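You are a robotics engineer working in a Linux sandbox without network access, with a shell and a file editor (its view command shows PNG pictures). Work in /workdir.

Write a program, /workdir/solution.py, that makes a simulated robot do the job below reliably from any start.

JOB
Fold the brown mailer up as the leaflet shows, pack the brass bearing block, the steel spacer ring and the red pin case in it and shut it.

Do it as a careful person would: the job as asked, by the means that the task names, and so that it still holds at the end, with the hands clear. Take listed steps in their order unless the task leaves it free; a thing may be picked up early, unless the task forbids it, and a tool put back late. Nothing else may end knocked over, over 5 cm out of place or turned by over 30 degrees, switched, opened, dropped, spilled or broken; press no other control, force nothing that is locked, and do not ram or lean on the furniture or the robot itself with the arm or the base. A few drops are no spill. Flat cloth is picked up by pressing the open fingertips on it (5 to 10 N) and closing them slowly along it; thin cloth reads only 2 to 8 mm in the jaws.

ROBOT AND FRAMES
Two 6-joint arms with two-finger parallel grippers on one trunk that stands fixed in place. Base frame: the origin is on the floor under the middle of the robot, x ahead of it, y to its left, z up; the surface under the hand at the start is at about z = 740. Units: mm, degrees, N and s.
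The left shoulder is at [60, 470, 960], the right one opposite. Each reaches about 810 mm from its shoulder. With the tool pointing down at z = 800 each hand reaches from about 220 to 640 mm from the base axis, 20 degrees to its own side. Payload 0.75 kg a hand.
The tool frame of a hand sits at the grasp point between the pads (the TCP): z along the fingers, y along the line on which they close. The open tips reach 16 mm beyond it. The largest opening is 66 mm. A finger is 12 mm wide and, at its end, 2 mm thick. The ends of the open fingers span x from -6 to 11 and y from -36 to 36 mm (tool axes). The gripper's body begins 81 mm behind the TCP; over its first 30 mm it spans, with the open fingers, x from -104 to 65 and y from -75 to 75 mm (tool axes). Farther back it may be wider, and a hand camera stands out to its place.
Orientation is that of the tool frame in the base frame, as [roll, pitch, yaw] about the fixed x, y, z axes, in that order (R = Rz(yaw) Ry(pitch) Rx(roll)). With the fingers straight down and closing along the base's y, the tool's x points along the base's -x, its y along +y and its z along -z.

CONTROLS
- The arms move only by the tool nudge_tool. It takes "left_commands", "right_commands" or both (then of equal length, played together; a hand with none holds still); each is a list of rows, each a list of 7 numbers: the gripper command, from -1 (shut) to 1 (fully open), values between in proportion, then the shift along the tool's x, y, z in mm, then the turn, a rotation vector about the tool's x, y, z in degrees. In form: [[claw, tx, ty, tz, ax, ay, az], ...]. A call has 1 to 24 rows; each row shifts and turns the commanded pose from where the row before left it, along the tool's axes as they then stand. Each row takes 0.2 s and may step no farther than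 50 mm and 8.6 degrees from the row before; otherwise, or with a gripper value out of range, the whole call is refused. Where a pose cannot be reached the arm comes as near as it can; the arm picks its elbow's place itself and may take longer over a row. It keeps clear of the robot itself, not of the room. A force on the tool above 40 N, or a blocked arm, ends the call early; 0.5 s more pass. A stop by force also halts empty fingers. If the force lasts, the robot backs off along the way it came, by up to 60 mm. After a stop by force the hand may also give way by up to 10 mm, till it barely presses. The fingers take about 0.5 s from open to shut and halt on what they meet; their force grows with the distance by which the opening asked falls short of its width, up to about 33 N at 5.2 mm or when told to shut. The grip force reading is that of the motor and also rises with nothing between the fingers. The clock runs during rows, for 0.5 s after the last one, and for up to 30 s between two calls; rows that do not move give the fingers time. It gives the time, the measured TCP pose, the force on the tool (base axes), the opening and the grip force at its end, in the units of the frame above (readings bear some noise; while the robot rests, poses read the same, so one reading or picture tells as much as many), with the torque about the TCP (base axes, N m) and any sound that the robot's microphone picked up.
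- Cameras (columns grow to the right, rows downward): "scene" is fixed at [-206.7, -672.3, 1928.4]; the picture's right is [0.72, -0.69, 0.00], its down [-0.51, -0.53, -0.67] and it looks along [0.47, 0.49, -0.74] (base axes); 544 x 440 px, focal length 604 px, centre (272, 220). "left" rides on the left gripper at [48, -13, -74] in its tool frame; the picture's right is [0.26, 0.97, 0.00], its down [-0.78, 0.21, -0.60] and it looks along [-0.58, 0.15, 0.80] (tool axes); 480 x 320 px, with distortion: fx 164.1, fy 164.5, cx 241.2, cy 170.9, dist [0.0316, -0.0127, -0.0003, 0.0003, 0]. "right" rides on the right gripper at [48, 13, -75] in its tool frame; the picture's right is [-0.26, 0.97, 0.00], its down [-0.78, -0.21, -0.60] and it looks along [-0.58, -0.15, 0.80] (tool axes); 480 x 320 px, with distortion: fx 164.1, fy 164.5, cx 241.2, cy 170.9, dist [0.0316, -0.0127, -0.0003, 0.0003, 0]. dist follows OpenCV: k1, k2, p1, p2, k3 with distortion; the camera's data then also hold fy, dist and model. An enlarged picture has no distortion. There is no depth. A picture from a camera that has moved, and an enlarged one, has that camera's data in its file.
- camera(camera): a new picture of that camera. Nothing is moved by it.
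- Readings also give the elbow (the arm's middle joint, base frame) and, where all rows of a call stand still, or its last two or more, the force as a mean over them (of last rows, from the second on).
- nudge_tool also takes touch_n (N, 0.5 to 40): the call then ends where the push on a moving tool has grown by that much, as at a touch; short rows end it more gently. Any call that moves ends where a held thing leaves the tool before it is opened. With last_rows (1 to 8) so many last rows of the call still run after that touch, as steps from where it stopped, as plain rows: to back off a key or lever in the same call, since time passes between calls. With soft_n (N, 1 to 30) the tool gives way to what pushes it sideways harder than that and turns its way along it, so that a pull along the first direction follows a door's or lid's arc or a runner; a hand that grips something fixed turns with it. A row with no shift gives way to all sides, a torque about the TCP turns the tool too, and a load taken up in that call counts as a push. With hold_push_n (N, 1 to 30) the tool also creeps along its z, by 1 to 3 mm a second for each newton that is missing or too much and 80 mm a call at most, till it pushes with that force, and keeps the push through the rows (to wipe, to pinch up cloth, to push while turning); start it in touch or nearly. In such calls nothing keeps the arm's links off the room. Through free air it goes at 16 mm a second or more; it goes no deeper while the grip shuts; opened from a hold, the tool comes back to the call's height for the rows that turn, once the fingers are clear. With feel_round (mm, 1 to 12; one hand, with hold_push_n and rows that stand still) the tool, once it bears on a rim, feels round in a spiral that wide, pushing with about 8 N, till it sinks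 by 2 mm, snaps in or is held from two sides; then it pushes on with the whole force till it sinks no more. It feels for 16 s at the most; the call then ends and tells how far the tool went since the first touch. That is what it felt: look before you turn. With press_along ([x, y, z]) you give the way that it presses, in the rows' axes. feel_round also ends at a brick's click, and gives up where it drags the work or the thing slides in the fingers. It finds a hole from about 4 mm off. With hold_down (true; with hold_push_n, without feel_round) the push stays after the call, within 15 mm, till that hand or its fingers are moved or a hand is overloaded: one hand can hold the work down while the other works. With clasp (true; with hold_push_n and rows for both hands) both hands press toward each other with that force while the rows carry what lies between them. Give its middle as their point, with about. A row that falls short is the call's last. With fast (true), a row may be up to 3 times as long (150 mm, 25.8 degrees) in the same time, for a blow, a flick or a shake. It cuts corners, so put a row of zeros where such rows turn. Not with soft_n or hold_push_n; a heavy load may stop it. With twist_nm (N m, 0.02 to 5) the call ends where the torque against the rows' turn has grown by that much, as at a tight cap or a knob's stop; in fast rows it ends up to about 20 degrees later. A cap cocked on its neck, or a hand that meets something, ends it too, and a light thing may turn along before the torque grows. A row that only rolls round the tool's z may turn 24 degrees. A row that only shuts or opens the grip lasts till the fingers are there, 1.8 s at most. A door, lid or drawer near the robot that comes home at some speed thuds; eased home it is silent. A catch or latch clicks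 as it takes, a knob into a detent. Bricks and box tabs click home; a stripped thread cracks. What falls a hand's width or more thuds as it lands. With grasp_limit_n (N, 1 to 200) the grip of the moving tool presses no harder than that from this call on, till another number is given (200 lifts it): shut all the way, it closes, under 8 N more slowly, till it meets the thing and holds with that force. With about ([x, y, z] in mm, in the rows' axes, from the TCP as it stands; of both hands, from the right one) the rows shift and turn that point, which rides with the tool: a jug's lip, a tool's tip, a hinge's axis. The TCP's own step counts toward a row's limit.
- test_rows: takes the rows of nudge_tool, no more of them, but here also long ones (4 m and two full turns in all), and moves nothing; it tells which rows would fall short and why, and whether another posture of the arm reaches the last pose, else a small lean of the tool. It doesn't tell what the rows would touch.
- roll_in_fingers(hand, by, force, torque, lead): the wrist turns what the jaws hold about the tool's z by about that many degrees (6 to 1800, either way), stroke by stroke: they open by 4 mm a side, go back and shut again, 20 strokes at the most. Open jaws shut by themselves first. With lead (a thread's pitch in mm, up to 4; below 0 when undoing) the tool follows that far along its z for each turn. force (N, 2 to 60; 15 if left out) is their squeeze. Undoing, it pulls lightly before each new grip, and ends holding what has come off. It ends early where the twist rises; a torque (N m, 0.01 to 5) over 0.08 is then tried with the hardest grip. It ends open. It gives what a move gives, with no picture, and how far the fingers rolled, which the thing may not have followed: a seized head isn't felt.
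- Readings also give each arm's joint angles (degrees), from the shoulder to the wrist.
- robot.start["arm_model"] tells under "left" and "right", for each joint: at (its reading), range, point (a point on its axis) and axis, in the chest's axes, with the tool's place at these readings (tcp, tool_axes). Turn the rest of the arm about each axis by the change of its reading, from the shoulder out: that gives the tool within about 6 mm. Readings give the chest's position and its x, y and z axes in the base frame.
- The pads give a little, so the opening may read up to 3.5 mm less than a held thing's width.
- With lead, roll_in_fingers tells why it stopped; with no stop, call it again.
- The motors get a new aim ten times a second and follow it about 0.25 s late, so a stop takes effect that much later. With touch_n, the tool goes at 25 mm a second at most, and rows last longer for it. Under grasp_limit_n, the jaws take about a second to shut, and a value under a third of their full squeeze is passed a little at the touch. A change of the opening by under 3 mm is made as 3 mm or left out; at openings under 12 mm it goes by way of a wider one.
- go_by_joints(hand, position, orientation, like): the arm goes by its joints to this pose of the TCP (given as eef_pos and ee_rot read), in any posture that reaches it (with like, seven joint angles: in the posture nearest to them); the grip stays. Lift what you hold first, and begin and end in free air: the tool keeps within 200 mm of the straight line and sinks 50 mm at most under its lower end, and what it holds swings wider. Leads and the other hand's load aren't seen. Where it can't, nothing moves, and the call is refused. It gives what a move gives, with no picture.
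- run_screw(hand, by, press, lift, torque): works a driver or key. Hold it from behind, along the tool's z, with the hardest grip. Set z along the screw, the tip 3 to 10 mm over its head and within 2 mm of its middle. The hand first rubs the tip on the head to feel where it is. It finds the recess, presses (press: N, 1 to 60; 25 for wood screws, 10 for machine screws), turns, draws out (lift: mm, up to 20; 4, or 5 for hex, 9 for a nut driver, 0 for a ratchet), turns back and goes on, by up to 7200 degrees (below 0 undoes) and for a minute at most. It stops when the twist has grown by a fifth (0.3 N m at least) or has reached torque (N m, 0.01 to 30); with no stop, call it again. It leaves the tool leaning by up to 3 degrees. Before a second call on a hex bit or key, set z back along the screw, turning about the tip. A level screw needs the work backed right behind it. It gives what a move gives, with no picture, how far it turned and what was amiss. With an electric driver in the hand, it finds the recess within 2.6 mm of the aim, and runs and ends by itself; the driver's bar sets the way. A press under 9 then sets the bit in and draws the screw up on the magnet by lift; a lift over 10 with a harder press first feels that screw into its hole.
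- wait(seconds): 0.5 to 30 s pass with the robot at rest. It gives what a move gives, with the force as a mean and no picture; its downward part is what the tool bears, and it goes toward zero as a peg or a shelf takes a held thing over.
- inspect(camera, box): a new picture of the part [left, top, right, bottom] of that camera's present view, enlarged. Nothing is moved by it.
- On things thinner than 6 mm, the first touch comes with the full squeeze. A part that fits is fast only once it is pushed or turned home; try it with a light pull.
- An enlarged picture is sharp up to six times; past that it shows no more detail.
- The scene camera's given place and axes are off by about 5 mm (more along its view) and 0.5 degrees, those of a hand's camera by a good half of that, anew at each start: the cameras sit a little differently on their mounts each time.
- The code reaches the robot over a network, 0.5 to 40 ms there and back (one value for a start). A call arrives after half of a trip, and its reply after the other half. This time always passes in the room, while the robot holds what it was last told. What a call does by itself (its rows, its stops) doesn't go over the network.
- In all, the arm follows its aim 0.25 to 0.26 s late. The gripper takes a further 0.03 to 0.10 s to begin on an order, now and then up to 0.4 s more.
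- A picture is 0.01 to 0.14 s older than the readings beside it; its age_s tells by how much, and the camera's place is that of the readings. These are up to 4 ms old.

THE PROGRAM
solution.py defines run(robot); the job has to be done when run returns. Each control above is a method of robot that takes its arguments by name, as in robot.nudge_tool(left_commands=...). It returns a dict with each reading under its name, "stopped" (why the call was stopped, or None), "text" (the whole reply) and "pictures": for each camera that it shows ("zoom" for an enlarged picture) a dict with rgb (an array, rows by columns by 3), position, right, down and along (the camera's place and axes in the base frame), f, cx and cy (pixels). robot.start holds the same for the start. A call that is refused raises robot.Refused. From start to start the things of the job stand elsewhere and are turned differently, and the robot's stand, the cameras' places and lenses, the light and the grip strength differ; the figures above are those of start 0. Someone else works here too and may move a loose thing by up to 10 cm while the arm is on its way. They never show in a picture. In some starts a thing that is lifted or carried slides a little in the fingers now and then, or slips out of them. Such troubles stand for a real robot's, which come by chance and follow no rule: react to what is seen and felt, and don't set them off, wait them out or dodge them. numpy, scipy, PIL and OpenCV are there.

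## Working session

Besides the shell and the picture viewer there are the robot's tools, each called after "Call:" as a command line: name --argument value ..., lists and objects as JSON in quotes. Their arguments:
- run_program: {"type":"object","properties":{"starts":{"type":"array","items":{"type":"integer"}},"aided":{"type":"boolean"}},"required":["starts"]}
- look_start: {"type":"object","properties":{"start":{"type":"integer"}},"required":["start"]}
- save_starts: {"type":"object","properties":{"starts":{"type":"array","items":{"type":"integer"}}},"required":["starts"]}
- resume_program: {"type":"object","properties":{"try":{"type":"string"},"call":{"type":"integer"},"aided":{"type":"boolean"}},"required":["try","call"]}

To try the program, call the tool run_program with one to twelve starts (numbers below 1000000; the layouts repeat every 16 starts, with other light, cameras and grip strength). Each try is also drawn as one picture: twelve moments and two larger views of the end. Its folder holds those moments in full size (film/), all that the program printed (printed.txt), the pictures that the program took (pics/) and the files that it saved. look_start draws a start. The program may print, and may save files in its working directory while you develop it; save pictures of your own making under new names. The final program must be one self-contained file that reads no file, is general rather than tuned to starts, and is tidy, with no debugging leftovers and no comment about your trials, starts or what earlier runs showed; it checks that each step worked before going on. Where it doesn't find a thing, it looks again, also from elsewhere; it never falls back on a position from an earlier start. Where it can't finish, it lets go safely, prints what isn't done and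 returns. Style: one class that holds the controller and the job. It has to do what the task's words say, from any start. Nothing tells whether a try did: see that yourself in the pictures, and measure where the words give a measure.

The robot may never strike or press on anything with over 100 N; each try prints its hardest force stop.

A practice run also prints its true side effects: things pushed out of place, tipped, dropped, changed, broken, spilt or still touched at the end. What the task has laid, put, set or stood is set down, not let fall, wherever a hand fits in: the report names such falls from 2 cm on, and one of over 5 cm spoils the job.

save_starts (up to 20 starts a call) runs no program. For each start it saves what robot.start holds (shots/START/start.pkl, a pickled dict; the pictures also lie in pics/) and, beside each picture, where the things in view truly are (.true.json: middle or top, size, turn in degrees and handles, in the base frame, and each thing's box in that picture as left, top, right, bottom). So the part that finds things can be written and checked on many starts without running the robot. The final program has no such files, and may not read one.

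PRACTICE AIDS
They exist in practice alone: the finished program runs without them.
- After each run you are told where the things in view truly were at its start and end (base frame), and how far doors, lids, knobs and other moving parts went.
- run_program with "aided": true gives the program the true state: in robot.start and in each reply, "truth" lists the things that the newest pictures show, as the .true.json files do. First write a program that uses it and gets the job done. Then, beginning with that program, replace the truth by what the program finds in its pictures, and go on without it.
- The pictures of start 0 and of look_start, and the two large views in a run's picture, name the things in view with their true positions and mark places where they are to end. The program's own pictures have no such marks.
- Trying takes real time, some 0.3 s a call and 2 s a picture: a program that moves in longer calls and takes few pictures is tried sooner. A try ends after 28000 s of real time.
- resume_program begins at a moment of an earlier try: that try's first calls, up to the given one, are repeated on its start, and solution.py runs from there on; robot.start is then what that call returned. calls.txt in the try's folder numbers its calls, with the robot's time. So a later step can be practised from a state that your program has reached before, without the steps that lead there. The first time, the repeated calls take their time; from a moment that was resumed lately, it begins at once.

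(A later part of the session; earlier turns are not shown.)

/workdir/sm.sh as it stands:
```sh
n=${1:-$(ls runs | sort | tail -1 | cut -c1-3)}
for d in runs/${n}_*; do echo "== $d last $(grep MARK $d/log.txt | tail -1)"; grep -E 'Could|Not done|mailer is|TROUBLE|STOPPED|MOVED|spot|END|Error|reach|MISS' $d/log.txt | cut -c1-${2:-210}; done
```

Call:
run_program --starts '[1,2,5,6,7,8,9,13]' --aided true

```text
start 1: the program ran to its end; ended at 757 s after 501 calls; force stops 0; side effects: none; picture: runs/056_start1/film.png
truly, at the start (base frame, mm): brown mailer middle [312.0, -20.0, 741.0], turned -117.0 degrees; brass bearing block middle [464.0, -342.0, 748.0], turned 156.0 degrees; brown mailer inside top [316.0, -22.0, 743.0], turned -117.0 degrees; steel spacer ring middle [529.0, 169.0, 748.0], turned 120.0 degrees; red pin case middle [362.0, 301.0, 749.0], turned -96.0 degrees; brown mailer left inner wall middle [415.0, 179.0, 741.0], turned to 0.0 degrees (shut 90.0, open 0.0); brown mailer left wall top middle [397.0, 144.0, 741.0], turned to 0.0 degrees (shut 90.0, open 0.0); brown mailer left outer wall middle [379.0, 108.0, 741.0], turned to 0.0 degrees (shut 90.0, open 0.0); brown mailer left front ear middle [284.0, 146.0, 741.0], turned to -0.0 degrees (shut 90.0, open 0.0); brown mailer left back ear middle [464.0, 53.0, 741.0], turned to 0.0 degrees (shut 90.0, open 0.0); brown mailer front wall middle [221.0, 27.0, 741.0], turned to 0.0 degrees (shut 90.0, open 0.0); brown mailer right outer wall middle [246.0, -149.0, 741.0], turned to -0.0 degrees (shut 90.0, open 0.0); brown mailer right wall top middle [228.0, -185.0, 741.0], turned to 0.0 degrees (shut 90.0, open 0.0); brown mailer right front ear middle [160.0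, -94.0, 741.0], turned to -0.0 degrees (shut 90.0, open 0.0); brown mailer right back ear middle [341.0, -187.0, 741.0], turned to 0.0 degrees (shut 90.0, open 0.0); brown mailer back wall middle [404.0, -68.0, 741.0], turned to -0.0 degrees (shut 90.0, open 0.0)
truly, at the end (base frame, mm): brown mailer middle [445.0, 3.0, 741.0], turned -88.0 degrees; brass bearing block middle [470.0, -436.0, 748.0], turned 39.0 degrees; brown mailer inside top [449.0, 3.0, 743.0], turned -88.0 degrees; steel spacer ring middle [472.0, 433.0, 748.0], turned 140.0 degrees; red pin case middle [326.0, 433.0, 749.0], turned -40.0 degrees; brown mailer left lid wing middle [502.0, 129.0, 880.0], turned to 8.0 degrees (shut 90.0, open 0.0); brown mailer right lid wing middle [512.0, -120.0, 880.0], turned to 0.3 degrees (shut 90.0, open 0.0); brown mailer right inner wall middle [452.0, -221.0, 742.0], turned to 0.0 degrees (shut 90.0, open 0.0); brown mailer left wall top middle [443.0, 108.0, 815.0], turned to 90.3 degrees (shut 90.0, open 0.0); brown mailer right wall top middle [451.0, -182.0, 742.0], turned to 0.1 degrees (shut 90.0, open 0.0); brown mailer right front ear middle [410.0, -116.0, 776.0], turned to 64.0 degrees (shut 90.0, open 0.0); brown mailer left outer wall middle [442.0, 111.0, 778.0], turned to 89.6 degrees (shut 90.0, open 0.0); brown mailer right back ear middle [485.0, -108.0, 776.0], turned to 77.3 degrees (shut 90.0, open 0.0); brown mailer right outer wall middle [450.0, -142.0, 742.0], turned to 0.4 degrees (shut 90.0, open 0.0); brown mailer left inner wall middle [443.0, 104.0, 778.0], turned to 89.1 degrees (shut 90.0, open 0.0); brown mailer tuck flap middle [506.0, 5.0, 977.0], turned to 0.1 degrees (shut 90.0, open 0.0)
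truly, parts that move: brown mailer left inner wall turns from 90 (shut) to 0 (open) degrees: 0 at the start, -0.1 to 113.3 on the way, 89.1 at the end; brown mailer left wall top turns from 90 (shut) to 0 (open) degrees: 0 at the start, -0.2 to 94.6 on the way, 90.3 at the end; brown mailer left outer wall turns from 90 (shut) to 0 (open) degrees: 0 at the start, -0.3 to 90.4 on the way, 89.6 at the end; brown mailer left front ear turns from 90 (shut) to 0 (open) degrees: -0 at the start, -2.3 to 138.9 on the way, 89.6 at the end; brown mailer left back ear turns from 90 (shut) to 0 (open) degrees: 0 at the start, -9.4 to 136.2 on the way, 89.6 at the end; brown mailer front wall turns from 90 (shut) to 0 (open) degrees: 0 at the start, 0 to 135.6 on the way, 90.9 at the end; brown mailer right outer wall turns from 90 (shut) to 0 (open) degrees: -0 at the start, -0 to 4.8 on the way, 0.4 at the end; brown mailer right wall top turns from 90 (shut) to 0 (open) degrees: 0 at the start, 0 to 0.3 on the way, 0.1 at the end

start 2: the program ran to its end; ended at 752 s after 482 calls; force stops 0; side effects: none; picture: runs/056_start2/film.png
truly, at the start (base frame, mm): brown mailer middle [292.0, -37.0, 741.0], turned -118.0 degrees; brass bearing block middle [581.0, -330.0, 748.0], turned 175.0 degrees; brown mailer inside top [296.0, -39.0, 743.0], turned -118.0 degrees; steel spacer ring middle [439.0, 245.0, 748.0], turned -135.0 degrees; red pin case middle [506.0, 344.0, 749.0], turned 64.0 degrees; brown mailer back wall middle [383.0, -85.0, 741.0], turned to -0.0 degrees (shut 90.0, open 0.0); brown mailer left inner wall middle [396.0, 161.0, 741.0], turned to 0.0 degrees (shut 90.0, open 0.0); brown mailer lid middle [473.0, -132.0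, 741.0], turned to -0.0 degrees (shut 90.0, open 0.0); brown mailer right back ear middle [319.0, -204.0, 741.0], turned to 0.0 degrees (shut 90.0, open 0.0); brown mailer right lid wing middle [416.0, -243.0, 741.0], turned to 0.0 degrees (shut 90.0, open 0.0); brown mailer left wall top middle [378.0, 126.0, 741.0], turned to 0.0 degrees (shut 90.0, open 0.0); brown mailer left outer wall middle [359.0, 91.0, 741.0], turned to 0.0 degrees (shut 90.0, open 0.0); brown mailer left front ear middle [265.0, 130.0, 741.0], turned to -0.0 degrees (shut 90.0, open 0.0); brown mailer right outer wall middle [225.0, -166.0, 741.0], turned to -0.0 degrees (shut 90.0, open 0.0); brown mailer tuck flap middle [560.0, -178.0, 741.0], turned to -0.0 degrees (shut 90.0, open 0.0); brown mailer right wall top middle [206.0, -201.0, 741.0], turned to 0.0 degrees (shut 90.0, open 0.0)
truly, at the end (base frame, mm): brown mailer middle [445.0, -8.0, 741.0], turned -93.0 degrees; brass bearing block middle [462.0, -439.0, 748.0], turned 41.0 degrees; brown mailer inside top [449.0, -8.0, 743.0], turned -93.0 degrees; steel spacer ring middle [377.0, 432.0, 748.0], turned -115.0 degrees; red pin case middle [548.0, 434.0, 749.0], turned 140.0 degrees; brown mailer right lid wing middle [529.0, -137.0, 878.0], turned to 0.6 degrees (shut 90.0, open 0.0); brown mailer left inner wall middle [453.0, 162.0, 798.0], turned to 66.0 degrees (shut 90.0, open 0.0); brown mailer left lid wing middle [537.0, 112.0, 879.0], turned to 8.3 degrees (shut 90.0, open 0.0); brown mailer right inner wall middle [434.0, -232.0, 742.0], turned to -0.1 degrees (shut 90.0, open 0.0); brown mailer right wall top middle [436.0, -193.0, 742.0], turned to 0.0 degrees (shut 90.0, open 0.0); brown mailer right back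 ear middle [483.0, -121.0, 782.0], turned to 78.6 degrees (shut 90.0, open 0.0); brown mailer right front ear middle [395.0, -117.0, 782.0], turned to 77.4 degrees (shut 90.0, open 0.0); brown mailer left outer wall middle [452.0, 135.0, 751.0], turned to 14.6 degrees (shut 90.0, open 0.0); brown mailer left front ear middle [406.0, 104.0, 782.0], turned to 80.2 degrees (shut 90.0, open 0.0); brown mailer right outer wall middle [438.0, -153.0, 742.0], turned to 0.1 degrees (shut 90.0, open 0.0); brown mailer left back ear middle [494.0, 102.0, 781.0], turned to 75.6 degrees (shut 90.0, open 0.0)
truly, parts that move: brown mailer back wall turns from 90 (shut) to 0 (open) degrees: -0 at the start, -0 to 140.1 on the way, 79.6 at the end; brown mailer left inner wall turns from 90 (shut) to 0 (open) degrees: 0 at the start, 0 to 120 on the way, 66 at the end; brown mailer lid turns from 90 (shut) to 0 (open) degrees: -0 at the start, -2.6 to 12.1 on the way, 0.9 at the end; brown mailer right back ear turns from 90 (shut) to 0 (open) degrees: 0 at the start, -1 to 135.8 on the way, 78.6 at the end; brown mailer right lid wing turns from 90 (shut) to 0 (open) degrees: 0 at the start, 0 to 0.6 on the way, 0.6 at the end; brown mailer left wall top turns from 90 (shut) to 0 (open) degrees: 0 at the start, 0 to 63 on the way, 31.3 at the end; brown mailer left outer wall turns from 90 (shut) to 0 (open) degrees: 0 at the start, 0 to 90.4 on the way, 14.6 at the end; brown mailer left front ear turns from 90 (shut) to 0 (open) degrees: -0 at the start, -0 to 141.3 on the way, 80.2 at the end

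start 5: the program ran to its end; ended at 1086 s after 749 calls; force stops 0; side effects: none; picture: runs/056_start5/film.png
truly, at the start (base frame, mm): brown mailer middle [300.0, 20.0, 741.0], turned -103.0 degrees; brass bearing block middle [579.0, -313.0, 748.0], turned -106.0 degrees; brown mailer inside top [304.0, 19.0, 743.0], turned -103.0 degrees; steel spacer ring middle [508.0, 331.0, 748.0], turned 115.0 degrees; red pin case middle [579.0, 226.0, 749.0], turned 107.0 degrees; brown mailer left inner wall middle [349.0, 238.0, 741.0], turned to 0.0 degrees (shut 90.0, open 0.0); brown mailer left wall top middle [341.0, 200.0, 741.0], turned to 0.0 degrees (shut 90.0, open 0.0); brown mailer right back ear middle [369.0, -134.0, 741.0], turned to 0.0 degrees (shut 90.0, open 0.0); brown mailer left outer wall middle [332.0, 161.0, 741.0], turned to 0.0 degrees (shut 90.0, open 0.0); brown mailer right outer wall middle [268.0, -122.0, 741.0], turned to -0.0 degrees (shut 90.0, open 0.0); brown mailer left back ear middle [429.0, 129.0, 741.0], turned to 0.0 degrees (shut 90.0, open 0.0); brown mailer right wall top middle [259.0, -160.0, 741.0], turned to 0.0 degrees (shut 90.0, open 0.0); brown mailer right inner wall middle [250.0, -199.0, 741.0], turned to 0.0 degrees (shut 90.0, open 0.0); brown mailer back wall middle [400.0, -3.0, 741.0], turned to -0.0 degrees (shut 90.0, open 0.0); brown mailer right lid wing middle [472.0, -147.0, 741.0], turned to 0.0 degrees (shut 90.0, open 0.0); brown mailer left front ear middle [231.0, 174.0, 741.0], turned to -0.0 degrees (shut 90.0, open 0.0)
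truly, at the end (base frame, mm): brown mailer middle [474.0, -19.0, 741.0], turned -110.0 degrees; brass bearing block middle [459.0, -60.0, 751.0], turned 160.0 degrees; steel spacer ring middle [460.0, -3.0, 751.0], turned 177.0 degrees; brown mailer right wall top middle [438.0, -118.0, 815.0], turned to 86.6 degrees (shut 90.0, open 0.0); brown mailer left wall top middle [510.0, 80.0, 815.0], turned to 85.0 degrees (shut 90.0, open 0.0); brown mailer left lid wing middle [502.0, 75.0, 817.0], turned to 88.7 degrees (shut 90.0, open 0.0); brown mailer right lid wing middle [435.0, -108.0, 817.0], turned to 88.7 degrees (shut 90.0, open 0.0); brown mailer right outer wall middle [437.0, -121.0, 778.0], turned to 89.6 degrees (shut 90.0, open 0.0); brown mailer right inner wall middle [439.0, -114.0, 779.0], turned to 92.9 degrees (shut 90.0, open 0.0); brown mailer left outer wall middle [511.0, 83.0, 778.0], turned to 89.7 degrees (shut 90.0, open 0.0); brown mailer left inner wall middle [509.0, 76.0, 779.0], turned to 94.4 degrees (shut 90.0, open 0.0); brown mailer tuck flap middle [398.0, 9.0, 854.0], turned to 53.3 degrees (shut 90.0, open 0.0); brown mailer lid middle [480.0, -21.0, 842.0], turned to 63.8 degrees (shut 90.0, open 0.0); brown mailer front wall middle [412.0, 4.0, 778.0], turned to 91.0 degrees (shut 90.0, open 0.0); brown mailer back wall middle [536.0, -42.0, 778.0], turned to 91.0 degrees (shut 90.0, open 0.0); leaflet middle [753.0, -4.0, 873.0], turned -90.0 degrees
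truly, parts that move: brown mailer left inner wall turns from 90 (shut) to 0 (open) degrees: 0 at the start, 0 to 117.9 on the way, 94.4 at the end; brown mailer left wall top turns from 90 (shut) to 0 (open) degrees: 0 at the start, 0 to 97.5 on the way, 85 at the end; brown mailer right back ear turns from 90 (shut) to 0 (open) degrees: 0 at the start, -1 to 133.5 on the way, 89.6 at the end; brown mailer left outer wall turns from 90 (shut) to 0 (open) degrees: 0 at the start, 0 to 90.4 on the way, 89.7 at the end; brown mailer right outer wall turns from 90 (shut) to 0 (open) degrees: -0 at the start, -0 to 90.4 on the way, 89.6 at the end; brown mailer left back ear turns from 90 (shut) to 0 (open) degrees: 0 at the start, -9.3 to 133 on the way, 89.6 at the end; brown mailer right wall top turns from 90 (shut) to 0 (open) degrees: 0 at the start, 0 to 98 on the way, 86.6 at the end; brown mailer right inner wall turns from 90 (shut) to 0 (open) degrees: 0 at the start, 0 to 119.1 on the way, 92.9 at the end

start 6: the program ran to its end; ended at 942 s after 623 calls; force stops 0; side effects: none; picture: runs/056_start6/film.png
truly, at the start (base frame, mm): brown mailer middle [290.0, 65.0, 741.0], turned -74.0 degrees; brass bearing block middle [598.0, -228.0, 748.0], turned -108.0 degrees; brown mailer inside top [294.0, 66.0, 743.0], turned -74.0 degrees; steel spacer ring middle [516.0, 303.0, 748.0], turned 52.0 degrees; red pin case middle [330.0, 385.0, 749.0], turned -169.0 degrees; brown mailer left lid wing middle [452.0, 242.0, 741.0], turned to 0.0 degrees (shut 90.0, open 0.0); brown mailer left back ear middle [350.0, 223.0, 741.0], turned to 0.0 degrees (shut 90.0, open 0.0); brown mailer right outer wall middle [331.0, -75.0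, 741.0], turned to -0.0 degrees (shut 90.0, open 0.0); brown mailer right front ear middle [231.0, -94.0, 741.0], turned to -0.0 degrees (shut 90.0, open 0.0); brown mailer right wall top middle [342.0, -113.0, 741.0], turned to 0.0 degrees (shut 90.0, open 0.0); brown mailer front wall middle [192.0, 36.0, 741.0], turned to 0.0 degrees (shut 90.0, open 0.0); brown mailer right back ear middle [426.0, -37.0, 741.0], turned to 0.0 degrees (shut 90.0, open 0.0); brown mailer right inner wall middle [353.0, -151.0, 741.0], turned to 0.0 degrees (shut 90.0, open 0.0); brown mailer left inner wall middle [228.0, 280.0, 741.0], turned to 0.0 degrees (shut 90.0, open 0.0); brown mailer left wall top middle [239.0, 242.0, 741.0], turned to 0.0 degrees (shut 90.0, open 0.0); brown mailer back wall middle [389.0, 94.0, 741.0], turned to -0.0 degrees (shut 90.0, open 0.0)
truly, at the end (base frame, mm): brown mailer left wall top middle [458.0, 112.0, 815.0], turned to 84.0 degrees (shut 90.0, open 0.0); brown mailer right wall top middle [450.0, -98.0, 815.0], turned to 89.5 degrees (shut 90.0, open 0.0); brown mailer left outer wall middle [458.0, 116.0, 778.0], turned to 89.7 degrees (shut 90.0, open 0.0); brown mailer right outer wall middle [449.0, -101.0, 778.0], turned to 89.6 degrees (shut 90.0, open 0.0); brown mailer left lid wing middle [458.0, 104.0, 785.0], turned to 89.2 degrees (shut 90.0, open 0.0); brown mailer left inner wall middle [458.0, 109.0, 779.0], turned to 95.4 degrees (shut 90.0, open 0.0); brown mailer right lid wing middle [450.0, -90.0, 785.0], turned to 89.2 degrees (shut 90.0, open 0.0); brown mailer right inner wall middle [450.0, -94.0, 779.0], turned to 89.9 degrees (shut 90.0, open 0.0); brown mailer lid middle [454.0, 7.0, 812.0], turned to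 91.0 degrees (shut 90.0, open 0.0); brown mailer front wall middle [387.0, 10.0, 778.0], turned to 89.3 degrees (shut 90.0, open 0.0); brown mailer tuck flap middle [390.0, 10.0, 777.0], turned to 88.7 degrees (shut 90.0, open 0.0); brown mailer back wall middle [520.0, 5.0, 778.0], turned to 91.0 degrees (shut 90.0, open 0.0); leaflet middle [749.0, 50.0, 873.0], turned -90.0 degrees
truly, parts that move: brown mailer left lid wing turns from 90 (shut) to 0 (open) degrees: 0 at the start, -0.1 to 115.8 on the way, 89.2 at the end; brown mailer left back ear turns from 90 (shut) to 0 (open) degrees: 0 at the start, -8.2 to 128.7 on the way, 89.6 at the end; brown mailer right outer wall turns from 90 (shut) to 0 (open) degrees: -0 at the start, -0 to 90.4 on the way, 89.6 at the end; brown mailer right front ear turns from 90 (shut) to 0 (open) degrees: -0 at the start, -7.2 to 146.3 on the way, 89.6 at the end; brown mailer right wall top turns from 90 (shut) to 0 (open) degrees: 0 at the start, 0 to 97.9 on the way, 89.5 at the end; brown mailer front wall turns from 90 (shut) to 0 (open) degrees: 0 at the start, 0 to 138.5 on the way, 89.3 at the end; brown mailer right back ear turns from 90 (shut) to 0 (open) degrees: 0 at the start, -1.4 to 132 on the way, 89.6 at the end; brown mailer right inner wall turns from 90 (shut) to 0 (open) degrees: 0 at the start, 0 to 110.4 on the way, 89.9 at the end

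start 7: the program ran to its end; ended at 303 s after 224 calls; force stops 0; side effects: none; picture: runs/056_start7/film.png
truly, at the start (base frame, mm): brown mailer middle [273.0, -67.0, 741.0], turned -94.0 degrees; brass bearing block middle [398.0, -409.0, 748.0], turned -21.0 degrees; brown mailer inside top [277.0, -67.0, 743.0], turned -94.0 degrees; steel spacer ring middle [375.0, 348.0, 748.0], turned 83.0 degrees; red pin case middle [524.0, 370.0, 749.0], turned -155.0 degrees; brown mailer left inner wall middle [287.0, 157.0, 741.0], turned to 0.0 degrees (shut 90.0, open 0.0); brown mailer left wall top middle [285.0, 118.0, 741.0], turned to 0.0 degrees (shut 90.0, open 0.0); brown mailer left outer wall middle [282.0, 78.0, 741.0], turned to 0.0 degrees (shut 90.0, open 0.0); brown mailer left back ear middle [383.0, 61.0, 741.0], turned to 0.0 degrees (shut 90.0, open 0.0); brown mailer back wall middle [376.0, -73.0, 741.0], turned to -0.0 degrees (shut 90.0, open 0.0); brown mailer front wall middle [170.0, -60.0, 741.0], turned to 0.0 degrees (shut 90.0, open 0.0); brown mailer left front ear middle [180.0, 75.0, 741.0], turned to -0.0 degrees (shut 90.0, open 0.0); brown mailer right outer wall middle [263.0, -211.0, 741.0], turned to -0.0 degrees (shut 90.0, open 0.0); brown mailer right back ear middle [365.0, -208.0, 741.0], turned to 0.0 degrees (shut 90.0, open 0.0); brown mailer left lid wing middle [485.0, 44.0, 741.0], turned to 0.0 degrees (shut 90.0, open 0.0); brown mailer right front ear middle [162.0, -195.0, 741.0], turned to -0.0 degrees (shut 90.0, open 0.0)
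truly, at the end (base frame, mm): brown mailer middle [361.0, -490.0, 753.0], turned -75.0 degrees; brass bearing block middle [398.0, -409.0, 748.0], turned -21.0 degrees; brown mailer inside top [365.0, -490.0, 755.0], turned -75.0 degrees; steel spacer ring middle [383.0, 432.0, 748.0], turned 103.0 degrees; red pin case middle [557.0, 432.0, 749.0], turned -40.0 degrees; brown mailer right lid wing middle [502.0, -591.0, 876.0], turned to 15.9 degrees (shut 90.0, open 0.0); brown mailer right back ear middle [474.0, -602.0, 776.0], turned to -1.2 degrees (shut 90.0, open 0.0); brown mailer right wall top middle [410.0, -668.0, 740.0], turned to -1.3 degrees (shut 90.0, open 0.0); brown mailer right inner wall middle [420.0, -706.0, 736.0], turned to -1.5 degrees (shut 90.0, open 0.0); brown mailer right front ear middle [327.0, -642.0, 776.0], turned to -0.7 degrees (shut 90.0, open 0.0); brown mailer right outer wall middle [399.0, -630.0, 743.0], turned to 1.4 degrees (shut 90.0, open 0.0); brown mailer tuck flap middle [512.0, -468.0, 973.0], turned to 0.1 degrees (shut 90.0, open 0.0); brown mailer lid middle [476.0, -470.0, 883.0], turned to -0.7 degrees (shut 90.0, open 0.0); brown mailer left lid wing middle [440.0, -352.0, 895.0], turned to 9.2 degrees (shut 90.0, open 0.0); brown mailer left inner wall middle [303.0, -276.0, 776.0], turned to 0.5 degrees (shut 90.0, open 0.0); brown mailer left back ear middle [403.0, -342.0, 798.0], turned to -0.8 degrees (shut 90.0, open 0.0)
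truly, parts that move: brown mailer left inner wall turns from 90 (shut) to 0 (open) degrees: 0 at the start, 0 to 0.7 on the way, 0.5 at the end; brown mailer left wall top turns from 90 (shut) to 0 (open) degrees: 0 at the start, 0 to 0.9 on the way, 0.3 at the end; brown mailer left outer wall turns from 90 (shut) to 0 (open) degrees: 0 at the start, 0 to 1.9 on the way, 1.9 at the end; brown mailer left back ear turns from 90 (shut) to 0 (open) degrees: 0 at the start, -8.6 to 0.3 on the way, -0.8 at the end; brown mailer back wall turns from 90 (shut) to 0 (open) degrees: -0 at the start, -0.3 to 140.2 on the way, 68.5 at the end; brown mailer front wall turns from 90 (shut) to 0 (open) degrees: 0 at the start, 0 to 138.3 on the way, 80.4 at the end; brown mailer left front ear turns from 90 (shut) to 0 (open) degrees: -0 at the start, -6.6 to 1 on the way, -0.7 at the end; brown mailer right outer wall turns from 90 (shut) to 0 (open) degrees: -0 at the start, -13.7 to 4.4 on the way, 1.4 at the end

start 8: the program ran to its end; ended at 718 s after 459 calls; force stops 0; side effects: none; picture: runs/056_start8/film.png
truly, at the start (base frame, mm): brown mailer middle [288.0, 120.0, 741.0], turned -124.0 degrees; brass bearing block middle [440.0, -244.0, 748.0], turned -80.0 degrees; brown mailer inside top [292.0, 117.0, 743.0], turned -124.0 degrees; steel spacer ring middle [519.0, 308.0, 748.0], turned -100.0 degrees; red pin case middle [529.0, 464.0, 749.0], turned -14.0 degrees; brown mailer left front ear middle [280.0, 288.0, 741.0], turned to -0.0 degrees (shut 90.0, open 0.0); brown mailer left wall top middle [392.0, 272.0, 741.0], turned to 0.0 degrees (shut 90.0, open 0.0); brown mailer left inner wall middle [414.0, 305.0,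 741.0], turned to 0.0 degrees (shut 90.0, open 0.0); brown mailer left outer wall middle [370.0, 240.0, 741.0], turned to 0.0 degrees (shut 90.0, open 0.0); brown mailer right back ear middle [296.0, -49.0, 741.0], turned to 0.0 degrees (shut 90.0, open 0.0); brown mailer right outer wall middle [207.0, 0.0, 741.0], turned to -0.0 degrees (shut 90.0, open 0.0); brown mailer right wall top middle [184.0, -33.0, 741.0], turned to 0.0 degrees (shut 90.0, open 0.0); brown mailer left back ear middle [448.0, 174.0, 741.0], turned to 0.0 degrees (shut 90.0, open 0.0); brown mailer back wall middle [374.0, 62.0, 741.0], turned to -0.0 degrees (shut 90.0, open 0.0); brown mailer front wall middle [203.0, 177.0, 741.0], turned to 0.0 degrees (shut 90.0, open 0.0); brown mailer right inner wall middle [162.0, -66.0, 741.0], turned to 0.0 degrees (shut 90.0, open 0.0)
truly, at the end (base frame, mm): brown mailer middle [438.0, -6.0, 741.0], turned -93.0 degrees; brass bearing block middle [462.0, -440.0, 748.0], turned -140.0 degrees; brown mailer inside top [442.0, -7.0, 743.0], turned -93.0 degrees; steel spacer ring middle [375.0, 434.0, 748.0], turned -80.0 degrees; red pin case middle [529.0, 464.0, 749.0], turned -14.0 degrees; brown mailer right lid wing middle [522.0, -135.0, 878.0], turned to 0.6 degrees (shut 90.0, open 0.0); brown mailer left inner wall middle [446.0, 160.0, 797.0], turned to 65.4 degrees (shut 90.0, open 0.0); brown mailer left lid wing middle [531.0, 114.0, 879.0], turned to 7.7 degrees (shut 90.0, open 0.0); brown mailer right inner wall middle [427.0, -230.0, 742.0], turned to -0.0 degrees (shut 90.0, open 0.0); brown mailer left wall top middle [447.0, 174.0, 763.0], turned to 37.8 degrees (shut 90.0, open 0.0); brown mailer right wall top middle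 [429.0, -191.0, 742.0], turned to 0.0 degrees (shut 90.0, open 0.0); brown mailer right back ear middle [476.0, -119.0, 782.0], turned to 79.2 degrees (shut 90.0, open 0.0); brown mailer left outer wall middle [445.0, 137.0, 751.0], turned to 14.8 degrees (shut 90.0, open 0.0); brown mailer right front ear middle [390.0, -115.0, 781.0], turned to 78.9 degrees (shut 90.0, open 0.0); brown mailer right outer wall middle [431.0, -151.0, 742.0], turned to 0.0 degrees (shut 90.0, open 0.0); brown mailer left front ear middle [401.0, 106.0, 781.0], turned to 79.1 degrees (shut 90.0, open 0.0)
truly, parts that move: brown mailer left front ear turns from 90 (shut) to 0 (open) degrees: -0 at the start, -3 to 139 on the way, 79.1 at the end; brown mailer left wall top turns from 90 (shut) to 0 (open) degrees: 0 at the start, 0 to 77.9 on the way, 37.8 at the end; brown mailer left inner wall turns from 90 (shut) to 0 (open) degrees: 0 at the start, 0 to 119.2 on the way, 65.4 at the end; brown mailer left outer wall turns from 90 (shut) to 0 (open) degrees: 0 at the start, 0 to 90.4 on the way, 14.8 at the end; brown mailer right back ear turns from 90 (shut) to 0 (open) degrees: 0 at the start, -1.1 to 136.8 on the way, 79.2 at the end; brown mailer right outer wall turns from 90 (shut) to 0 (open) degrees: -0 at the start, -0 to 2.6 on the way, 0 at the end; brown mailer right wall top turns from 90 (shut) to 0 (open) degrees: 0 at the start, 0 to 0.1 on the way, 0 at the end; brown mailer left back ear turns from 90 (shut) to 0 (open) degrees: 0 at the start, -8.3 to 136.9 on the way, 74.5 at the end

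start 9: the program ran to its end; ended at 1119 s after 762 calls; force stops 0; side effects: none; picture: runs/056_start9/film.png
truly, at the start (base frame, mm): brown mailer middle [239.0, 14.0, 741.0], turned -99.0 degrees; brass bearing block middle [422.0, -299.0, 748.0], turned -86.0 degrees; brown mailer inside top [243.0, 14.0, 743.0], turned -99.0 degrees; steel spacer ring middle [438.0, 245.0, 748.0], turned 109.0 degrees; red pin case middle [574.0, 275.0, 749.0], turned 143.0 degrees; brown mailer left back ear middle [360.0, 132.0, 741.0], turned to 0.0 degrees (shut 90.0, open 0.0); brown mailer left inner wall middle [273.0, 236.0, 741.0], turned to 0.0 degrees (shut 90.0, open 0.0); brown mailer left wall top middle [267.0, 197.0, 741.0], turned to 0.0 degrees (shut 90.0, open 0.0); brown mailer left outer wall middle [261.0, 157.0, 741.0], turned to 0.0 degrees (shut 90.0, open 0.0); brown mailer left lid wing middle [461.0, 107.0, 741.0], turned to 0.0 degrees (shut 90.0, open 0.0); brown mailer left front ear middle [159.0, 163.0, 741.0], turned to -0.0 degrees (shut 90.0, open 0.0); brown mailer back wall middle [341.0, -1.0, 741.0], turned to -0.0 degrees (shut 90.0, open 0.0); brown mailer lid middle [441.0, -16.0, 741.0], turned to -0.0 degrees (shut 90.0, open 0.0); brown mailer right back ear middle [320.0, -135.0, 741.0], turned to 0.0 degrees (shut 90.0, open 0.0); brown mailer right outer wall middle [218.0, -129.0, 741.0], turned to -0.0 degrees (shut 90.0, open 0.0); brown mailer right wall top middle [212.0, -169.0, 741.0], turned to 0.0 degrees (shut 90.0, open 0.0)
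truly, at the end (base frame, mm): brown mailer middle [480.0, -24.0, 741.0], turned -112.0 degrees; brass bearing block middle [469.0, -76.0, 751.0], turned 158.0 degrees; steel spacer ring middle [465.0, -6.0, 751.0], turned 167.0 degrees; brown mailer right wall top middle [440.0, -121.0, 814.0], turned to 90.9 degrees (shut 90.0, open 0.0); brown mailer right lid wing middle [437.0, -112.0, 818.0], turned to 88.7 degrees (shut 90.0, open 0.0); brown mailer left lid wing middle [511.0, 69.0, 818.0], turned to 88.7 degrees (shut 90.0, open 0.0); brown mailer left wall top middle [519.0, 73.0, 815.0], turned to 89.9 degrees (shut 90.0, open 0.0); brown mailer right outer wall middle [438.0, -124.0, 778.0], turned to 89.6 degrees (shut 90.0, open 0.0); brown mailer right inner wall middle [441.0, -118.0, 778.0], turned to 88.6 degrees (shut 90.0, open 0.0); brown mailer left outer wall middle [521.0, 76.0, 778.0], turned to 89.6 degrees (shut 90.0, open 0.0); brown mailer tuck flap middle [404.0, 7.0, 854.0], turned to 53.6 degrees (shut 90.0, open 0.0); brown mailer lid middle [485.0, -26.0, 842.0], turned to 63.7 degrees (shut 90.0, open 0.0); brown mailer front wall middle [419.0, 1.0, 778.0], turned to 91.0 degrees (shut 90.0, open 0.0); brown mailer back wall middle [540.0, -49.0, 778.0], turned to 91.0 degrees (shut 90.0, open 0.0); leaflet middle [749.0, 94.0, 873.0], turned -91.0 degrees
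truly, parts that move: brown mailer left back ear turns from 90 (shut) to 0 (open) degrees: 0 at the start, -9.6 to 134.4 on the way, 89.6 at the end; brown mailer left inner wall turns from 90 (shut) to 0 (open) degrees: 0 at the start, 0 to 111.5 on the way, 89.5 at the end; brown mailer left wall top turns from 90 (shut) to 0 (open) degrees: 0 at the start, 0 to 97.9 on the way, 89.9 at the end; brown mailer left outer wall turns from 90 (shut) to 0 (open) degrees: 0 at the start, -0.5 to 90.4 on the way, 89.6 at the end; brown mailer left lid wing turns from 90 (shut) to 0 (open) degrees: 0 at the start, 0 to 115.4 on the way, 88.7 at the end; brown mailer left front ear turns from 90 (shut) to 0 (open) degrees: -0 at the start, -11.3 to 138.9 on the way, 89.6 at the end; brown mailer back wall turns from 90 (shut) to 0 (open) degrees: -0 at the start, -0 to 140.7 on the way, 91 at the end; brown mailer lid turns from 90 (shut) to 0 (open) degrees: -0 at the start, -1.5 to 87.2 on the way, 63.7 at the end

start 13: the program ran to its end; ended at 746 s after 489 calls; force stops 0; side effects: none; picture: runs/056_start13/film.png
truly, at the start (base frame, mm): brown mailer middle [296.0, 87.0, 741.0], turned -106.0 degrees; brass bearing block middle [647.0, -284.0, 748.0], turned 22.0 degrees; brown mailer inside top [300.0, 86.0, 743.0], turned -106.0 degrees; steel spacer ring middle [267.0, 323.0, 748.0], turned -50.0 degrees; red pin case middle [517.0, 284.0, 749.0], turned 82.0 degrees; brown mailer right outer wall middle [257.0, -52.0, 741.0], turned to -0.0 degrees (shut 90.0, open 0.0); brown mailer right wall top middle [247.0, -91.0, 741.0], turned to 0.0 degrees (shut 90.0, open 0.0); brown mailer right back ear middle [358.0, -70.0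, 741.0], turned to 0.0 degrees (shut 90.0, open 0.0); brown mailer left inner wall middle [357.0, 303.0, 741.0], turned to 0.0 degrees (shut 90.0, open 0.0); brown mailer left wall top middle [346.0, 266.0, 741.0], turned to 0.0 degrees (shut 90.0, open 0.0); brown mailer left outer wall middle [335.0, 227.0, 741.0], turned to 0.0 degrees (shut 90.0, open 0.0); brown mailer right inner wall middle [236.0, -128.0, 741.0], turned to 0.0 degrees (shut 90.0, open 0.0); brown mailer right front ear middle [162.0, -15.0, 741.0], turned to -0.0 degrees (shut 90.0, open 0.0); brown mailer back wall middle [396.0, 60.0, 741.0], turned to -0.0 degrees (shut 90.0, open 0.0); brown mailer left front ear middle [235.0, 245.0, 741.0], turned to -0.0 degrees (shut 90.0, open 0.0); brown mailer left back ear middle [431.0, 190.0, 741.0], turned to 0.0 degrees (shut 90.0, open 0.0)
truly, at the end (base frame, mm): brown mailer middle [444.0, -5.0, 741.0], turned -92.0 degrees; brass bearing block middle [467.0, -437.0, 748.0], turned 41.0 degrees; brown mailer inside top [448.0, -5.0, 743.0], turned -92.0 degrees; steel spacer ring middle [471.0, 438.0, 748.0], turned -10.0 degrees; red pin case middle [314.0, 438.0, 749.0], turned 142.0 degrees; brown mailer right lid wing middle [531.0, -133.0, 878.0], turned to 0.3 degrees (shut 90.0, open 0.0); brown mailer left inner wall middle [450.0, 162.0, 798.0], turned to 64.2 degrees (shut 90.0, open 0.0); brown mailer left lid wing middle [535.0, 116.0, 879.0], turned to 10.6 degrees (shut 90.0, open 0.0); brown mailer right inner wall middle [436.0, -229.0, 742.0], turned to 0.1 degrees (shut 90.0, open 0.0); brown mailer left wall top middle [450.0, 176.0, 763.0], turned to 37.9 degrees (shut 90.0, open 0.0); brown mailer right wall top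 middle [437.0, -190.0, 742.0], turned to 0.2 degrees (shut 90.0, open 0.0); brown mailer right back ear middle [484.0, -117.0, 782.0], turned to 80.3 degrees (shut 90.0, open 0.0); brown mailer right front ear middle [397.0, -114.0, 781.0], turned to 79.5 degrees (shut 90.0, open 0.0); brown mailer right outer wall middle [439.0, -150.0, 742.0], turned to 0.0 degrees (shut 90.0, open 0.0); brown mailer left outer wall middle [449.0, 138.0, 751.0], turned to 14.6 degrees (shut 90.0, open 0.0); brown mailer left back ear middle [493.0, 108.0, 782.0], turned to 71.4 degrees (shut 90.0, open 0.0)
truly, parts that move: brown mailer right outer wall turns from 90 (shut) to 0 (open) degrees: -0 at the start, -0.1 to 3.7 on the way, 0 at the end; brown mailer right wall top turns from 90 (shut) to 0 (open) degrees: 0 at the start, 0 to 0.7 on the way, 0.2 at the end; brown mailer right back ear turns from 90 (shut) to 0 (open) degrees: 0 at the start, -2.7 to 138.8 on the way, 80.3 at the end; brown mailer left inner wall turns from 90 (shut) to 0 (open) degrees: 0 at the start, -0.5 to 119.4 on the way, 64.2 at the end; brown mailer left wall top turns from 90 (shut) to 0 (open) degrees: 0 at the start, -0.5 to 83.2 on the way, 37.9 at the end; brown mailer left outer wall turns from 90 (shut) to 0 (open) degrees: 0 at the start, 0 to 90.4 on the way, 14.6 at the end; brown mailer right inner wall turns from 90 (shut) to 0 (open) degrees: 0 at the start, 0 to 0.5 on the way, 0.1 at the end; brown mailer right front ear turns from 90 (shut) to 0 (open) degrees: -0 at the start, -3.4 to 137.4 on the way, 79.5 at the end
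```

```bash
cd /workdir; bash sm.sh
```

```text
== runs/056_start1 last MARK 8 302 t 471.0
   NOTE 258 left hand out of reach, approached as far as the arm can row 1 (row 1: the arm can't take that pose from this posture; short by 0.0 mm and 4.0 degrees)
Could not fold the left side wall: the left tabs did not click home
TROUBLE 9 @ ['fold_side:1084', 'close_side:1058']
Could not fold the left side wall: the left tabs did not click home
TROUBLE 9 @ ['fold_side:1084', 'close_side:1058']
   NOTE 456 right hand out of reach, approached as far as the arm can row 1 (row 1: the arm can't take that pose from this posture; short by 0.0 mm and 3.0 degrees)
Could not fold the left side wall: the left tabs did not click home
TROUBLE 9 @ ['fold_side:1084', 'close_side:1058']
Not done: fold the left side wall, fold the right side wall, seat the side walls, pack the steel spacer ring, pack the red pin case, pack the brass bearing block, bend the tuck, bend the left wing, bend the rig
END ('steel', [41.0, 425.0, 8.0], 0) ('brass', [15.0, -443.0, 8.0], 0) ('red p', [-105.0, 429.0, 9.0], 0)
== runs/056_start13 last MARK 8 291 t 453.8
   NOTE 247 left hand out of reach, approached as far as the arm can row 1 (row 1: the arm can't take that pose from this posture; short by 0.0 mm and 3.0 degrees)
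Could not fold the left side wall: the left tabs did not click home
TROUBLE 9 @ ['fold_side:1084', 'close_side:1058']
Could not fold the left side wall: the left tabs did not click home
TROUBLE 9 @ ['fold_side:1084', 'close_side:1058']
Could not fold the left side wall: the left tabs did not click home
TROUBLE 9 @ ['fold_side:1084', 'close_side:1058']
Not done: fold the left side wall, fold the right side wall, seat the side walls, pack the steel spacer ring, pack the red pin case, pack the brass bearing block, bend the tuck, bend the left wing, bend the rig
END ('steel', [16.0, 437.0, 8.0], 0) ('brass', [10.0, -438.0, 8.0], 0) ('red p', [-141.0, 438.0, 9.0], 0)
== runs/056_start2 last MARK 8 284 t 456.2
Could not fold the left side wall: the left tabs did not click home
TROUBLE 9 @ ['fold_side:1084', 'close_side:1058']
Could not fold the left side wall: the left tabs did not click home
TROUBLE 9 @ ['fold_side:1084', 'close_side:1058']
Could not fold the left side wall: the left tabs did not click home
TROUBLE 9 @ ['fold_side:1084', 'close_side:1058']
Not done: fold the left side wall, fold the right side wall, seat the side walls, pack the steel spacer ring, pack the red pin case, pack the brass bearing block, bend the tuck, bend the left wing, bend the rig
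END ('steel', [-83.0, 433.0, 8.0], 0) ('brass', [9.0, -437.0, 8.0], 0) ('red p', [88.0, 436.0, 9.0], 0)
== runs/056_start5 last MARK 18 627 t 939.0
   NOTE 251 left hand out of reach, approached as far as the arm can row 1 (row 1: the arm can't take that pose from this posture; short by 0.0 mm and 3.0 degrees)
   NOTE 386 left hand out of reach, approached as far as the arm can row 1 (row 1: the arm can't take that pose from this posture; short by 0.0 mm and 3.0 degrees)
STOPPED stopped in row 2 (right hand): the held thing left the tool; the commanded pose is now the measured one
Could not pack the brass bearing block: a move was stopped: stopped in row 2 (right hand): the held thing left the tool; the commanded pose is now the measured one
TROUBLE 14 @ ['pack:1238', 'pick:1183', 'move:306']
Could not shut the lid: the lid panel stands at 67 degrees
TROUBLE 19 @ ['shut_lid:1359', 'require:747']
   MOVED 685 red p [468.0, 58.0, 752.0] [483.0, 49.0, 752.0] -12.0 0
   MOVED 699 brass [445.0, -36.0, 751.0] [453.0, -47.0, 751.0] 168.0 0
Could not shut the lid: the lid panel stands at 64 degrees
TROUBLE 19 @ ['shut_lid:1359', 'require:747']
   MOVED 728 red p [491.0, 41.0, 752.0] [502.0, 32.0, 752.0] -20.0 0
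Could not shut the lid: the lid panel stands at 64 degrees
TROUBLE 19 @ ['shut_lid:1359', 'require:747']
Not done: shut the lid
END ('steel', [-22.0, 9.0, 11.0], 0) ('brass', [-3.0, -45.0, 11.0], 0) ('red p', [6.0, 56.0, 12.0], 0)
== runs/056_start6 last MARK 19 622 t 942.2
   MOVED 520 brass [461.0, -33.0, 751.0] [477.0, -34.0, 751.0] 179.0 0
   MOVED 520 steel [432.0, 19.0, 751.0] [450.0, 19.0, 751.0] 131.0 0
   MOVED 520 red p [449.0, 65.0, 752.0] [467.0, 65.0, 752.0] 0.0 0
The mailer is folded, packed and shut.
END ('steel', [-13.0, 13.0, 11.0], 0) ('brass', [16.0, -40.0, 11.0], 0) ('red p', [5.0, 60.0, 12.0], 0)
== runs/056_start7 last MARK 5 151 t 201.0
   MOVED 53 red p [524.0, 370.0, 749.0] [501.0, 366.0, 749.0] -156.0 0
   MOVED 54 red p [501.0, 366.0, 749.0] [429.0, 354.0, 749.0] -156.0 0
Could not raise the front wall: the mailer does not look as it should
TROUBLE 6 @ ['raise_front:929', 'look:706']
213 all       l[-371 -63 182] e[0.2 -0.8 -17.9] f[15 9 0] g66 r[181 -149 199] e[-0.5 0.6 -0.6] f[-8 -7 -1] g66 box(44,-218,96) tilt5 F80 B68 lw9 lO2 rw16 MISS49
Could not raise the front wall: the left arm does not reach [ 450. -132.  940.]
TROUBLE 6 @ ['back_off:1380', 'retire:691', 'reach:687']
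218 all       l[-314 -87 183] e[-18.2 -12.6 -17.1] f[-6 -3 1] g66 r[257 -161 200] e[-0.8 1. -0. ] f[2 2 3] g66 box(44,-218,96) tilt5 F80 B68 lw9 lO2 rw16 MISS30
Could not raise the front wall: the left arm does not reach [ 450. -132.  940.]
TROUBLE 6 @ ['back_off:1380', 'retire:691', 'reach:687']
221 all       l[-312 -85 170] e[-16.5 -11.3 -30.1] f[5 2 -4] g66 r[257 -161 199] e[-0.8 1. -0.5] f[2 2 4] g66 box(44,-218,96) tilt5 F80 B68 lw9 lO2 rw16 MISS30
Not done: raise the front wall, fold the right ears in, fold the left ears in, fold the left side wall, fold the right side wall, seat the side walls, pack the steel spacer ring, pack the red pin case, pack the
Could not take the hands away: the left arm does not reach [ 450. -132.  940.]
224 all       box(44,-218,96) tilt5 F80 B68 lw9 lO2 rw16 MISS30
END ('steel', [-863.0, -51.0, 8.0], 0) ('brass', [-30.0, -169.0, 8.0], 0) ('red p', [-835.0, 120.0, 9.0], 0)
== runs/056_start8 last MARK 8 261 t 426.0
Could not fold the left side wall: the left tabs did not click home
TROUBLE 9 @ ['fold_side:1084', 'close_side:1058']
Could not fold the left side wall: the left tabs did not click home
TROUBLE 9 @ ['fold_side:1084', 'close_side:1058']
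Could not fold the left side wall: the left tabs did not click home
TROUBLE 9 @ ['fold_side:1084', 'close_side:1058']
Not done: fold the left side wall, fold the right side wall, seat the side walls, pack the steel spacer ring, pack the red pin case, pack the brass bearing block, bend the tuck, bend the left wing, bend the rig
END ('steel', [-76.0, 432.0, 8.0], 0) ('brass', [10.0, -442.0, 8.0], 0) ('red p', [79.0, 462.0, 9.0], 0)
== runs/056_start9 last MARK 18 639 t 969.3
STOPPED stopped in row 5 (right hand): the held thing left the tool; the commanded pose is now the measured one
Could not set the brass bearing block aside: a move was stopped: stopped in row 5 (right hand): the held thing left the tool; the commanded pose is now the measured one
TROUBLE 2 @ ['set_aside:1221', 'park:1212', 'travel:250']
   MOVED 628 red p [465.0, 61.0, 752.0] [453.0, 63.0, 752.0] 0.0 0
Could not shut the lid: the lid panel stands at 51 degrees
TROUBLE 19 @ ['shut_lid:1359', 'require:747']
   MOVED 698 steel [429.0, 17.0, 751.0] [442.0, 12.0, 751.0] 180.0 0
   MOVED 698 red p [463.0, 58.0, 752.0] [479.0, 49.0, 752.0] -10.0 0
Could not shut the lid: the lid panel stands at 64 degrees
TROUBLE 19 @ ['shut_lid:1359', 'require:747']
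   MOVED 740 steel [442.0, 12.0, 751.0] [452.0, 4.0, 751.0] 174.0 0
   MOVED 740 red p [479.0, 49.0, 752.0] [493.0, 37.0, 752.0] -15.0 0
   MOVED 741 steel [452.0, 4.0, 751.0] [465.0, -6.0, 751.0] 167.0 0
   MOVED 741 red p [493.0, 37.0, 752.0] [509.0, 22.0, 752.0] -23.0 0
   MOVED 755 brass [451.0, -42.0, 751.0] [469.0, -76.0, 751.0] 158.0 0
Could not shut the lid: the lid panel stands at 63 degrees
TROUBLE 19 @ ['shut_lid:1359', 'require:747']
Not done: shut the lid
END ('steel', [-26.0, 8.0, 11.0], 0) ('brass', [4.0, -55.0, 11.0], 0) ('red p', [4.0, 51.0, 12.0], 0)
```

```bash
cd /workdir && cp -r src src_ok3; for s in 2 8 13 1 5 6 9; do echo == $s; awk '/MARK 8/{f=1} f{print} /TROUBLE|MARK 9/{if(f)exit}' runs/056_start$s/log.txt | grep -E "flat|lid  |rolled|squeez|back  |shear|heard| up " | head -8| cut -c1-150; done
```

```text
== 2
304 up        l[-10 73 145] e[4.2 4. 0. ] f[-6 6 2] g66 box(-0,-6,-2) lfe90 lbe91 lO90 lT9 lI8
311 flat      l[-1 117 85] e[7.4 5. 6.2] f[-8 11 7] g66 box(-3,-3,-1) lbe97 lT46 lI27
325 lid       r[65 -81 151] e[1.3 -1.3 2.3] f[8 4 3] g2 box(-5,-4,-2) F89 B86 lid5 lbe90 lI25
327 rolled    l[-11 99 35] e[0.2 -7.6 5.5] f[-5 5 4] g26 box(-5,-4,-2) F82 lT63 lI102
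329 squeezed  l[-10 100 35] e[-0. -8.4 7.8] f[-8 11 7] g11 box(-3,-8,0) lI117
331 back      l[-10 100 34] e[-0.1 -4.2 6.9] f[6 -10 -2] g8 box(-4,-6,-1) lid4 lw9 lT60 lI120
333 sheared   l[-12 103 32] e[-2.1 -9.7 4.7] f[-9 12 12] g16 box(-5,-7,0) lT62 lI118
335 back      l[-11 101 31] e[-0.5 -2.6 3.9] f[6 -10 -2] g8 box(-5,-5,-1) lT60 lI120
== 8
281 up        l[-11 72 145] e[3.1 2.4 -0. ] f[-7 7 2] g66 box(-2,-5,-1) F90 lfe90 lbe91 lO90 lT11 lI10
288 flat      l[-5 114 84] e[4.3 2.9 5.2] f[-8 10 7] g65 box(-4,-3,-0) lbe97 lT46 lI31
302 lid       r[65 -81 152] e[1.3 -0.7 3.6] f[9 4 4] g2 box(-7,-5,-1) B87 lid4 lbe90
304 rolled    l[-13 100 31] e[-1.7 -5.9 2. ] f[-4 4 4] g26 box(-7,-5,-1) F83 lT78 lI90
306 squeezed  l[-12 100 32] e[-2.3 -7.6 5.3] f[-9 12 5] g12 box(-4,-9,-0) lT70 lI110
308 back      l[-11 100 32] e[-1. -4.4 4.9] f[6 -9 -3] g9 box(-5,-7,-0) lT65 lI115
310 sheared   l[-14 104 29] e[-3.8 -9.2 2.2] f[-6 9 11] g18 box(-6,-8,1) lT68 lI112
312 back      l[-12 102 28] e[-2. -2.4 1.4] f[7 -10 -4] g9 box(-7,-5,-0) lT62 lI118
== 13
311 up        l[-11 71 144] e[3.1 1.7 -1. ] f[-7 7 2] g66 box(2,-4,-1) lfe90 lbe91 lO90 lT10 lI8
318 flat      l[-2 116 85] e[6.8 4.2 6.4] f[-6 10 6] g66 box(-2,0,-0) lbe96 lT42 lI29
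332 lid       r[66 -85 149] e[2.1 -4.8 0.1] f[9 3 3] g2 box(-7,-3,-1) F89 B84 lid7 lbe90
334 rolled    l[-12 100 35] e[-0.8 -5.9 6. ] f[-5 7 4] g27 box(-7,-2,-1) F84 lT83 lI82
336 squeezed  l[-13 99 34] e[-2.7 -9.4 7.2] f[-9 11 7] g12 box(-4,-8,1) lT70 lI110
338 back      l[-11 98 34] e[-1.5 -5.6 7.3] f[6 -10 -2] g8 box(-5,-6,-0) lT63 lI117
340 sheared   l[-12 104 32] e[-2.3 -9.3 5. ] f[-7 10 12] g17 box(-5,-6,1) lT67 lI113
342 back      l[-13 100 31] e[-3.1 -4.  4.4] f[4 -8 -1] g8 box(-6,-5,-0) lT61 lI118
== 1
322 up        l[-10 73 143] e[4.  3.3 -1.1] f[-6 8 3] g66 box(4,-5,-2) lfe90 lbe91 lO90 lT10 lI8
329 flat      l[-1 116 85] e[7.4 4.3 6.3] f[-8 10 8] g65 box(2,-2,-0) lbe97 lT46 lI28
343 lid       r[64 -76 151] e[-0.2 3.8 2.3] f[7 5 3] g2 box(2,-3,-0) F89 B90 lid2 lbe90 lI26
345 rolled    l[-11 100 32] e[-0.3 -6.2 2.7] f[-4 4 3] g26 box(2,-3,-0) F84 lT85 lI82
347 squeezed  l[-10 100 33] e[0.2 -7.8 5.9] f[-9 10 6] g12 box(4,-7,1) lT70 lI110
349 back      l[-9 100 32] e[1.2 -4.3 5.1] f[7 -11 -3] g9 box(4,-6,-0) lT67 lI113
351 sheared   l[-11 103 30] e[-0.7 -9.5 3. ] f[-6 9 10] g17 box(3,-6,1) lT78 lI102
353 back      l[-9 102 29] e[0.9 -2.  2.1] f[7 -11 -5] g9 box(2,-4,-0) lT69 lI111
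== 5
315 up        l[-9 71 146] e[5.3 2.1 1.5] f[-7 8 3] g66 box(-1,-4,-0) lfe90 lbe91 lO90 lT10 lI9
322 flat      l[-3 115 83] e[5.8 3.7 4.2] f[-7 11 6] g65 box(-2,-0,-0) lbe97 lT44 lI34
336 lid       r[65 -81 148] e[0.8 -0.6 -1.1] f[8 2 3] g2 box(-5,-2,-1) B88 lid4 lbe90 lI30
338 rolled    l[-9 101 36] e[1.5 -5.7 6.3] f[-6 7 6] g28 box(-5,-2,-1) F86 lT98 lI65
340 squeezed  l[-10 100 36] e[0.3 -8.5 9.3] f[-6 8 11] g12 box(-2,-8,-0) lT69 lI111
342 back      l[-9 98 36] e[1. -5.8 9.3] f[6 -10  1] g8 box(-2,-7,-0) lT62 lI118
   NOTE 343 heard click, click
344 sheared   l[-10 102 34] e[-0.4 -10.9  7.5] f[-7 10 14] g16 box(-3,-7,1) lT81 lI100
== 6
307 up        l[-12 71 145] e[1.9 1.6 0.9] f[-7 7 2] g66 box(4,-1,-1) F90 lfe90 lbe91 lO90 lT11 lI10
314 flat      l[-3 114 84] e[5.7 2.3 5.2] f[-8 11 7] g65 box(0,2,-0) B70 lbe96 lT41 lI38
328 lid       r[65 -81 149] e[1.2 -1.  0.6] f[9 4 3] g2 box(-4,0,-1) B87 lid4 lbe90
330 rolled    l[-11 99 35] e[0.2 -7.6 5.7] f[-5 6 5] g27 box(-4,0,-1) F85 lT92 lI72
332 squeezed  l[-11 97 37] e[-0.7 -10.8  9.6] f[-6 6 9] g21 box(-3,-2,-0) lbe92 lT76 lI93
334 back      l[-10 99 35] e[-0.3 -5.  7.7] f[5 -11 -2] g9 box(-2,-4,-0) lbe90 lT68 lI112
   NOTE 335 heard click, click
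336 sheared   l[-10 103 33] e[0.2 -9.7 6.3] f[-5 8 12] g17 box(-3,-3,-0) lT80 lI100
== 9
354 up        l[-10 74 144] e[4.3 4.6 -0.6] f[-6 7 3] g66 box(-3,-4,-2) F89 lfe90 lbe91 lO90 lT10 lI8
361 flat      l[-2 116 84] e[6.4 4. 5.7] f[-6 10 7] g65 box(-6,-2,-1) B72 lbe97 lT48 lI25
375 lid       r[63 -78 150] e[-1.3 2.4 1.6] f[9 4 3] g2 box(-6,-2,0) B90 lid3 lbe90 lT50 lI23
377 rolled    l[-10 100 36] e[0.7 -6.2 6.6] f[-5 5 4] g27 box(-6,-2,0) F86 lT98 lI64
379 squeezed  l[-10 99 36] e[-0.4 -9.1 9.1] f[-8 11 9] g24 box(-6,-2,0) lT90 lI74
381 back      l[-8 103 37] e[1.6 -0.6 9.6] f[1 -6 4] g9 box(-5,-3,-1) lT68 lI112
   NOTE 382 heard click, click
383 sheared   l[-8 107 35] e[2.4 -6.4 7.8] f[-4 7 13] g17 box(-4,-3,-1) lT80 lI100
```

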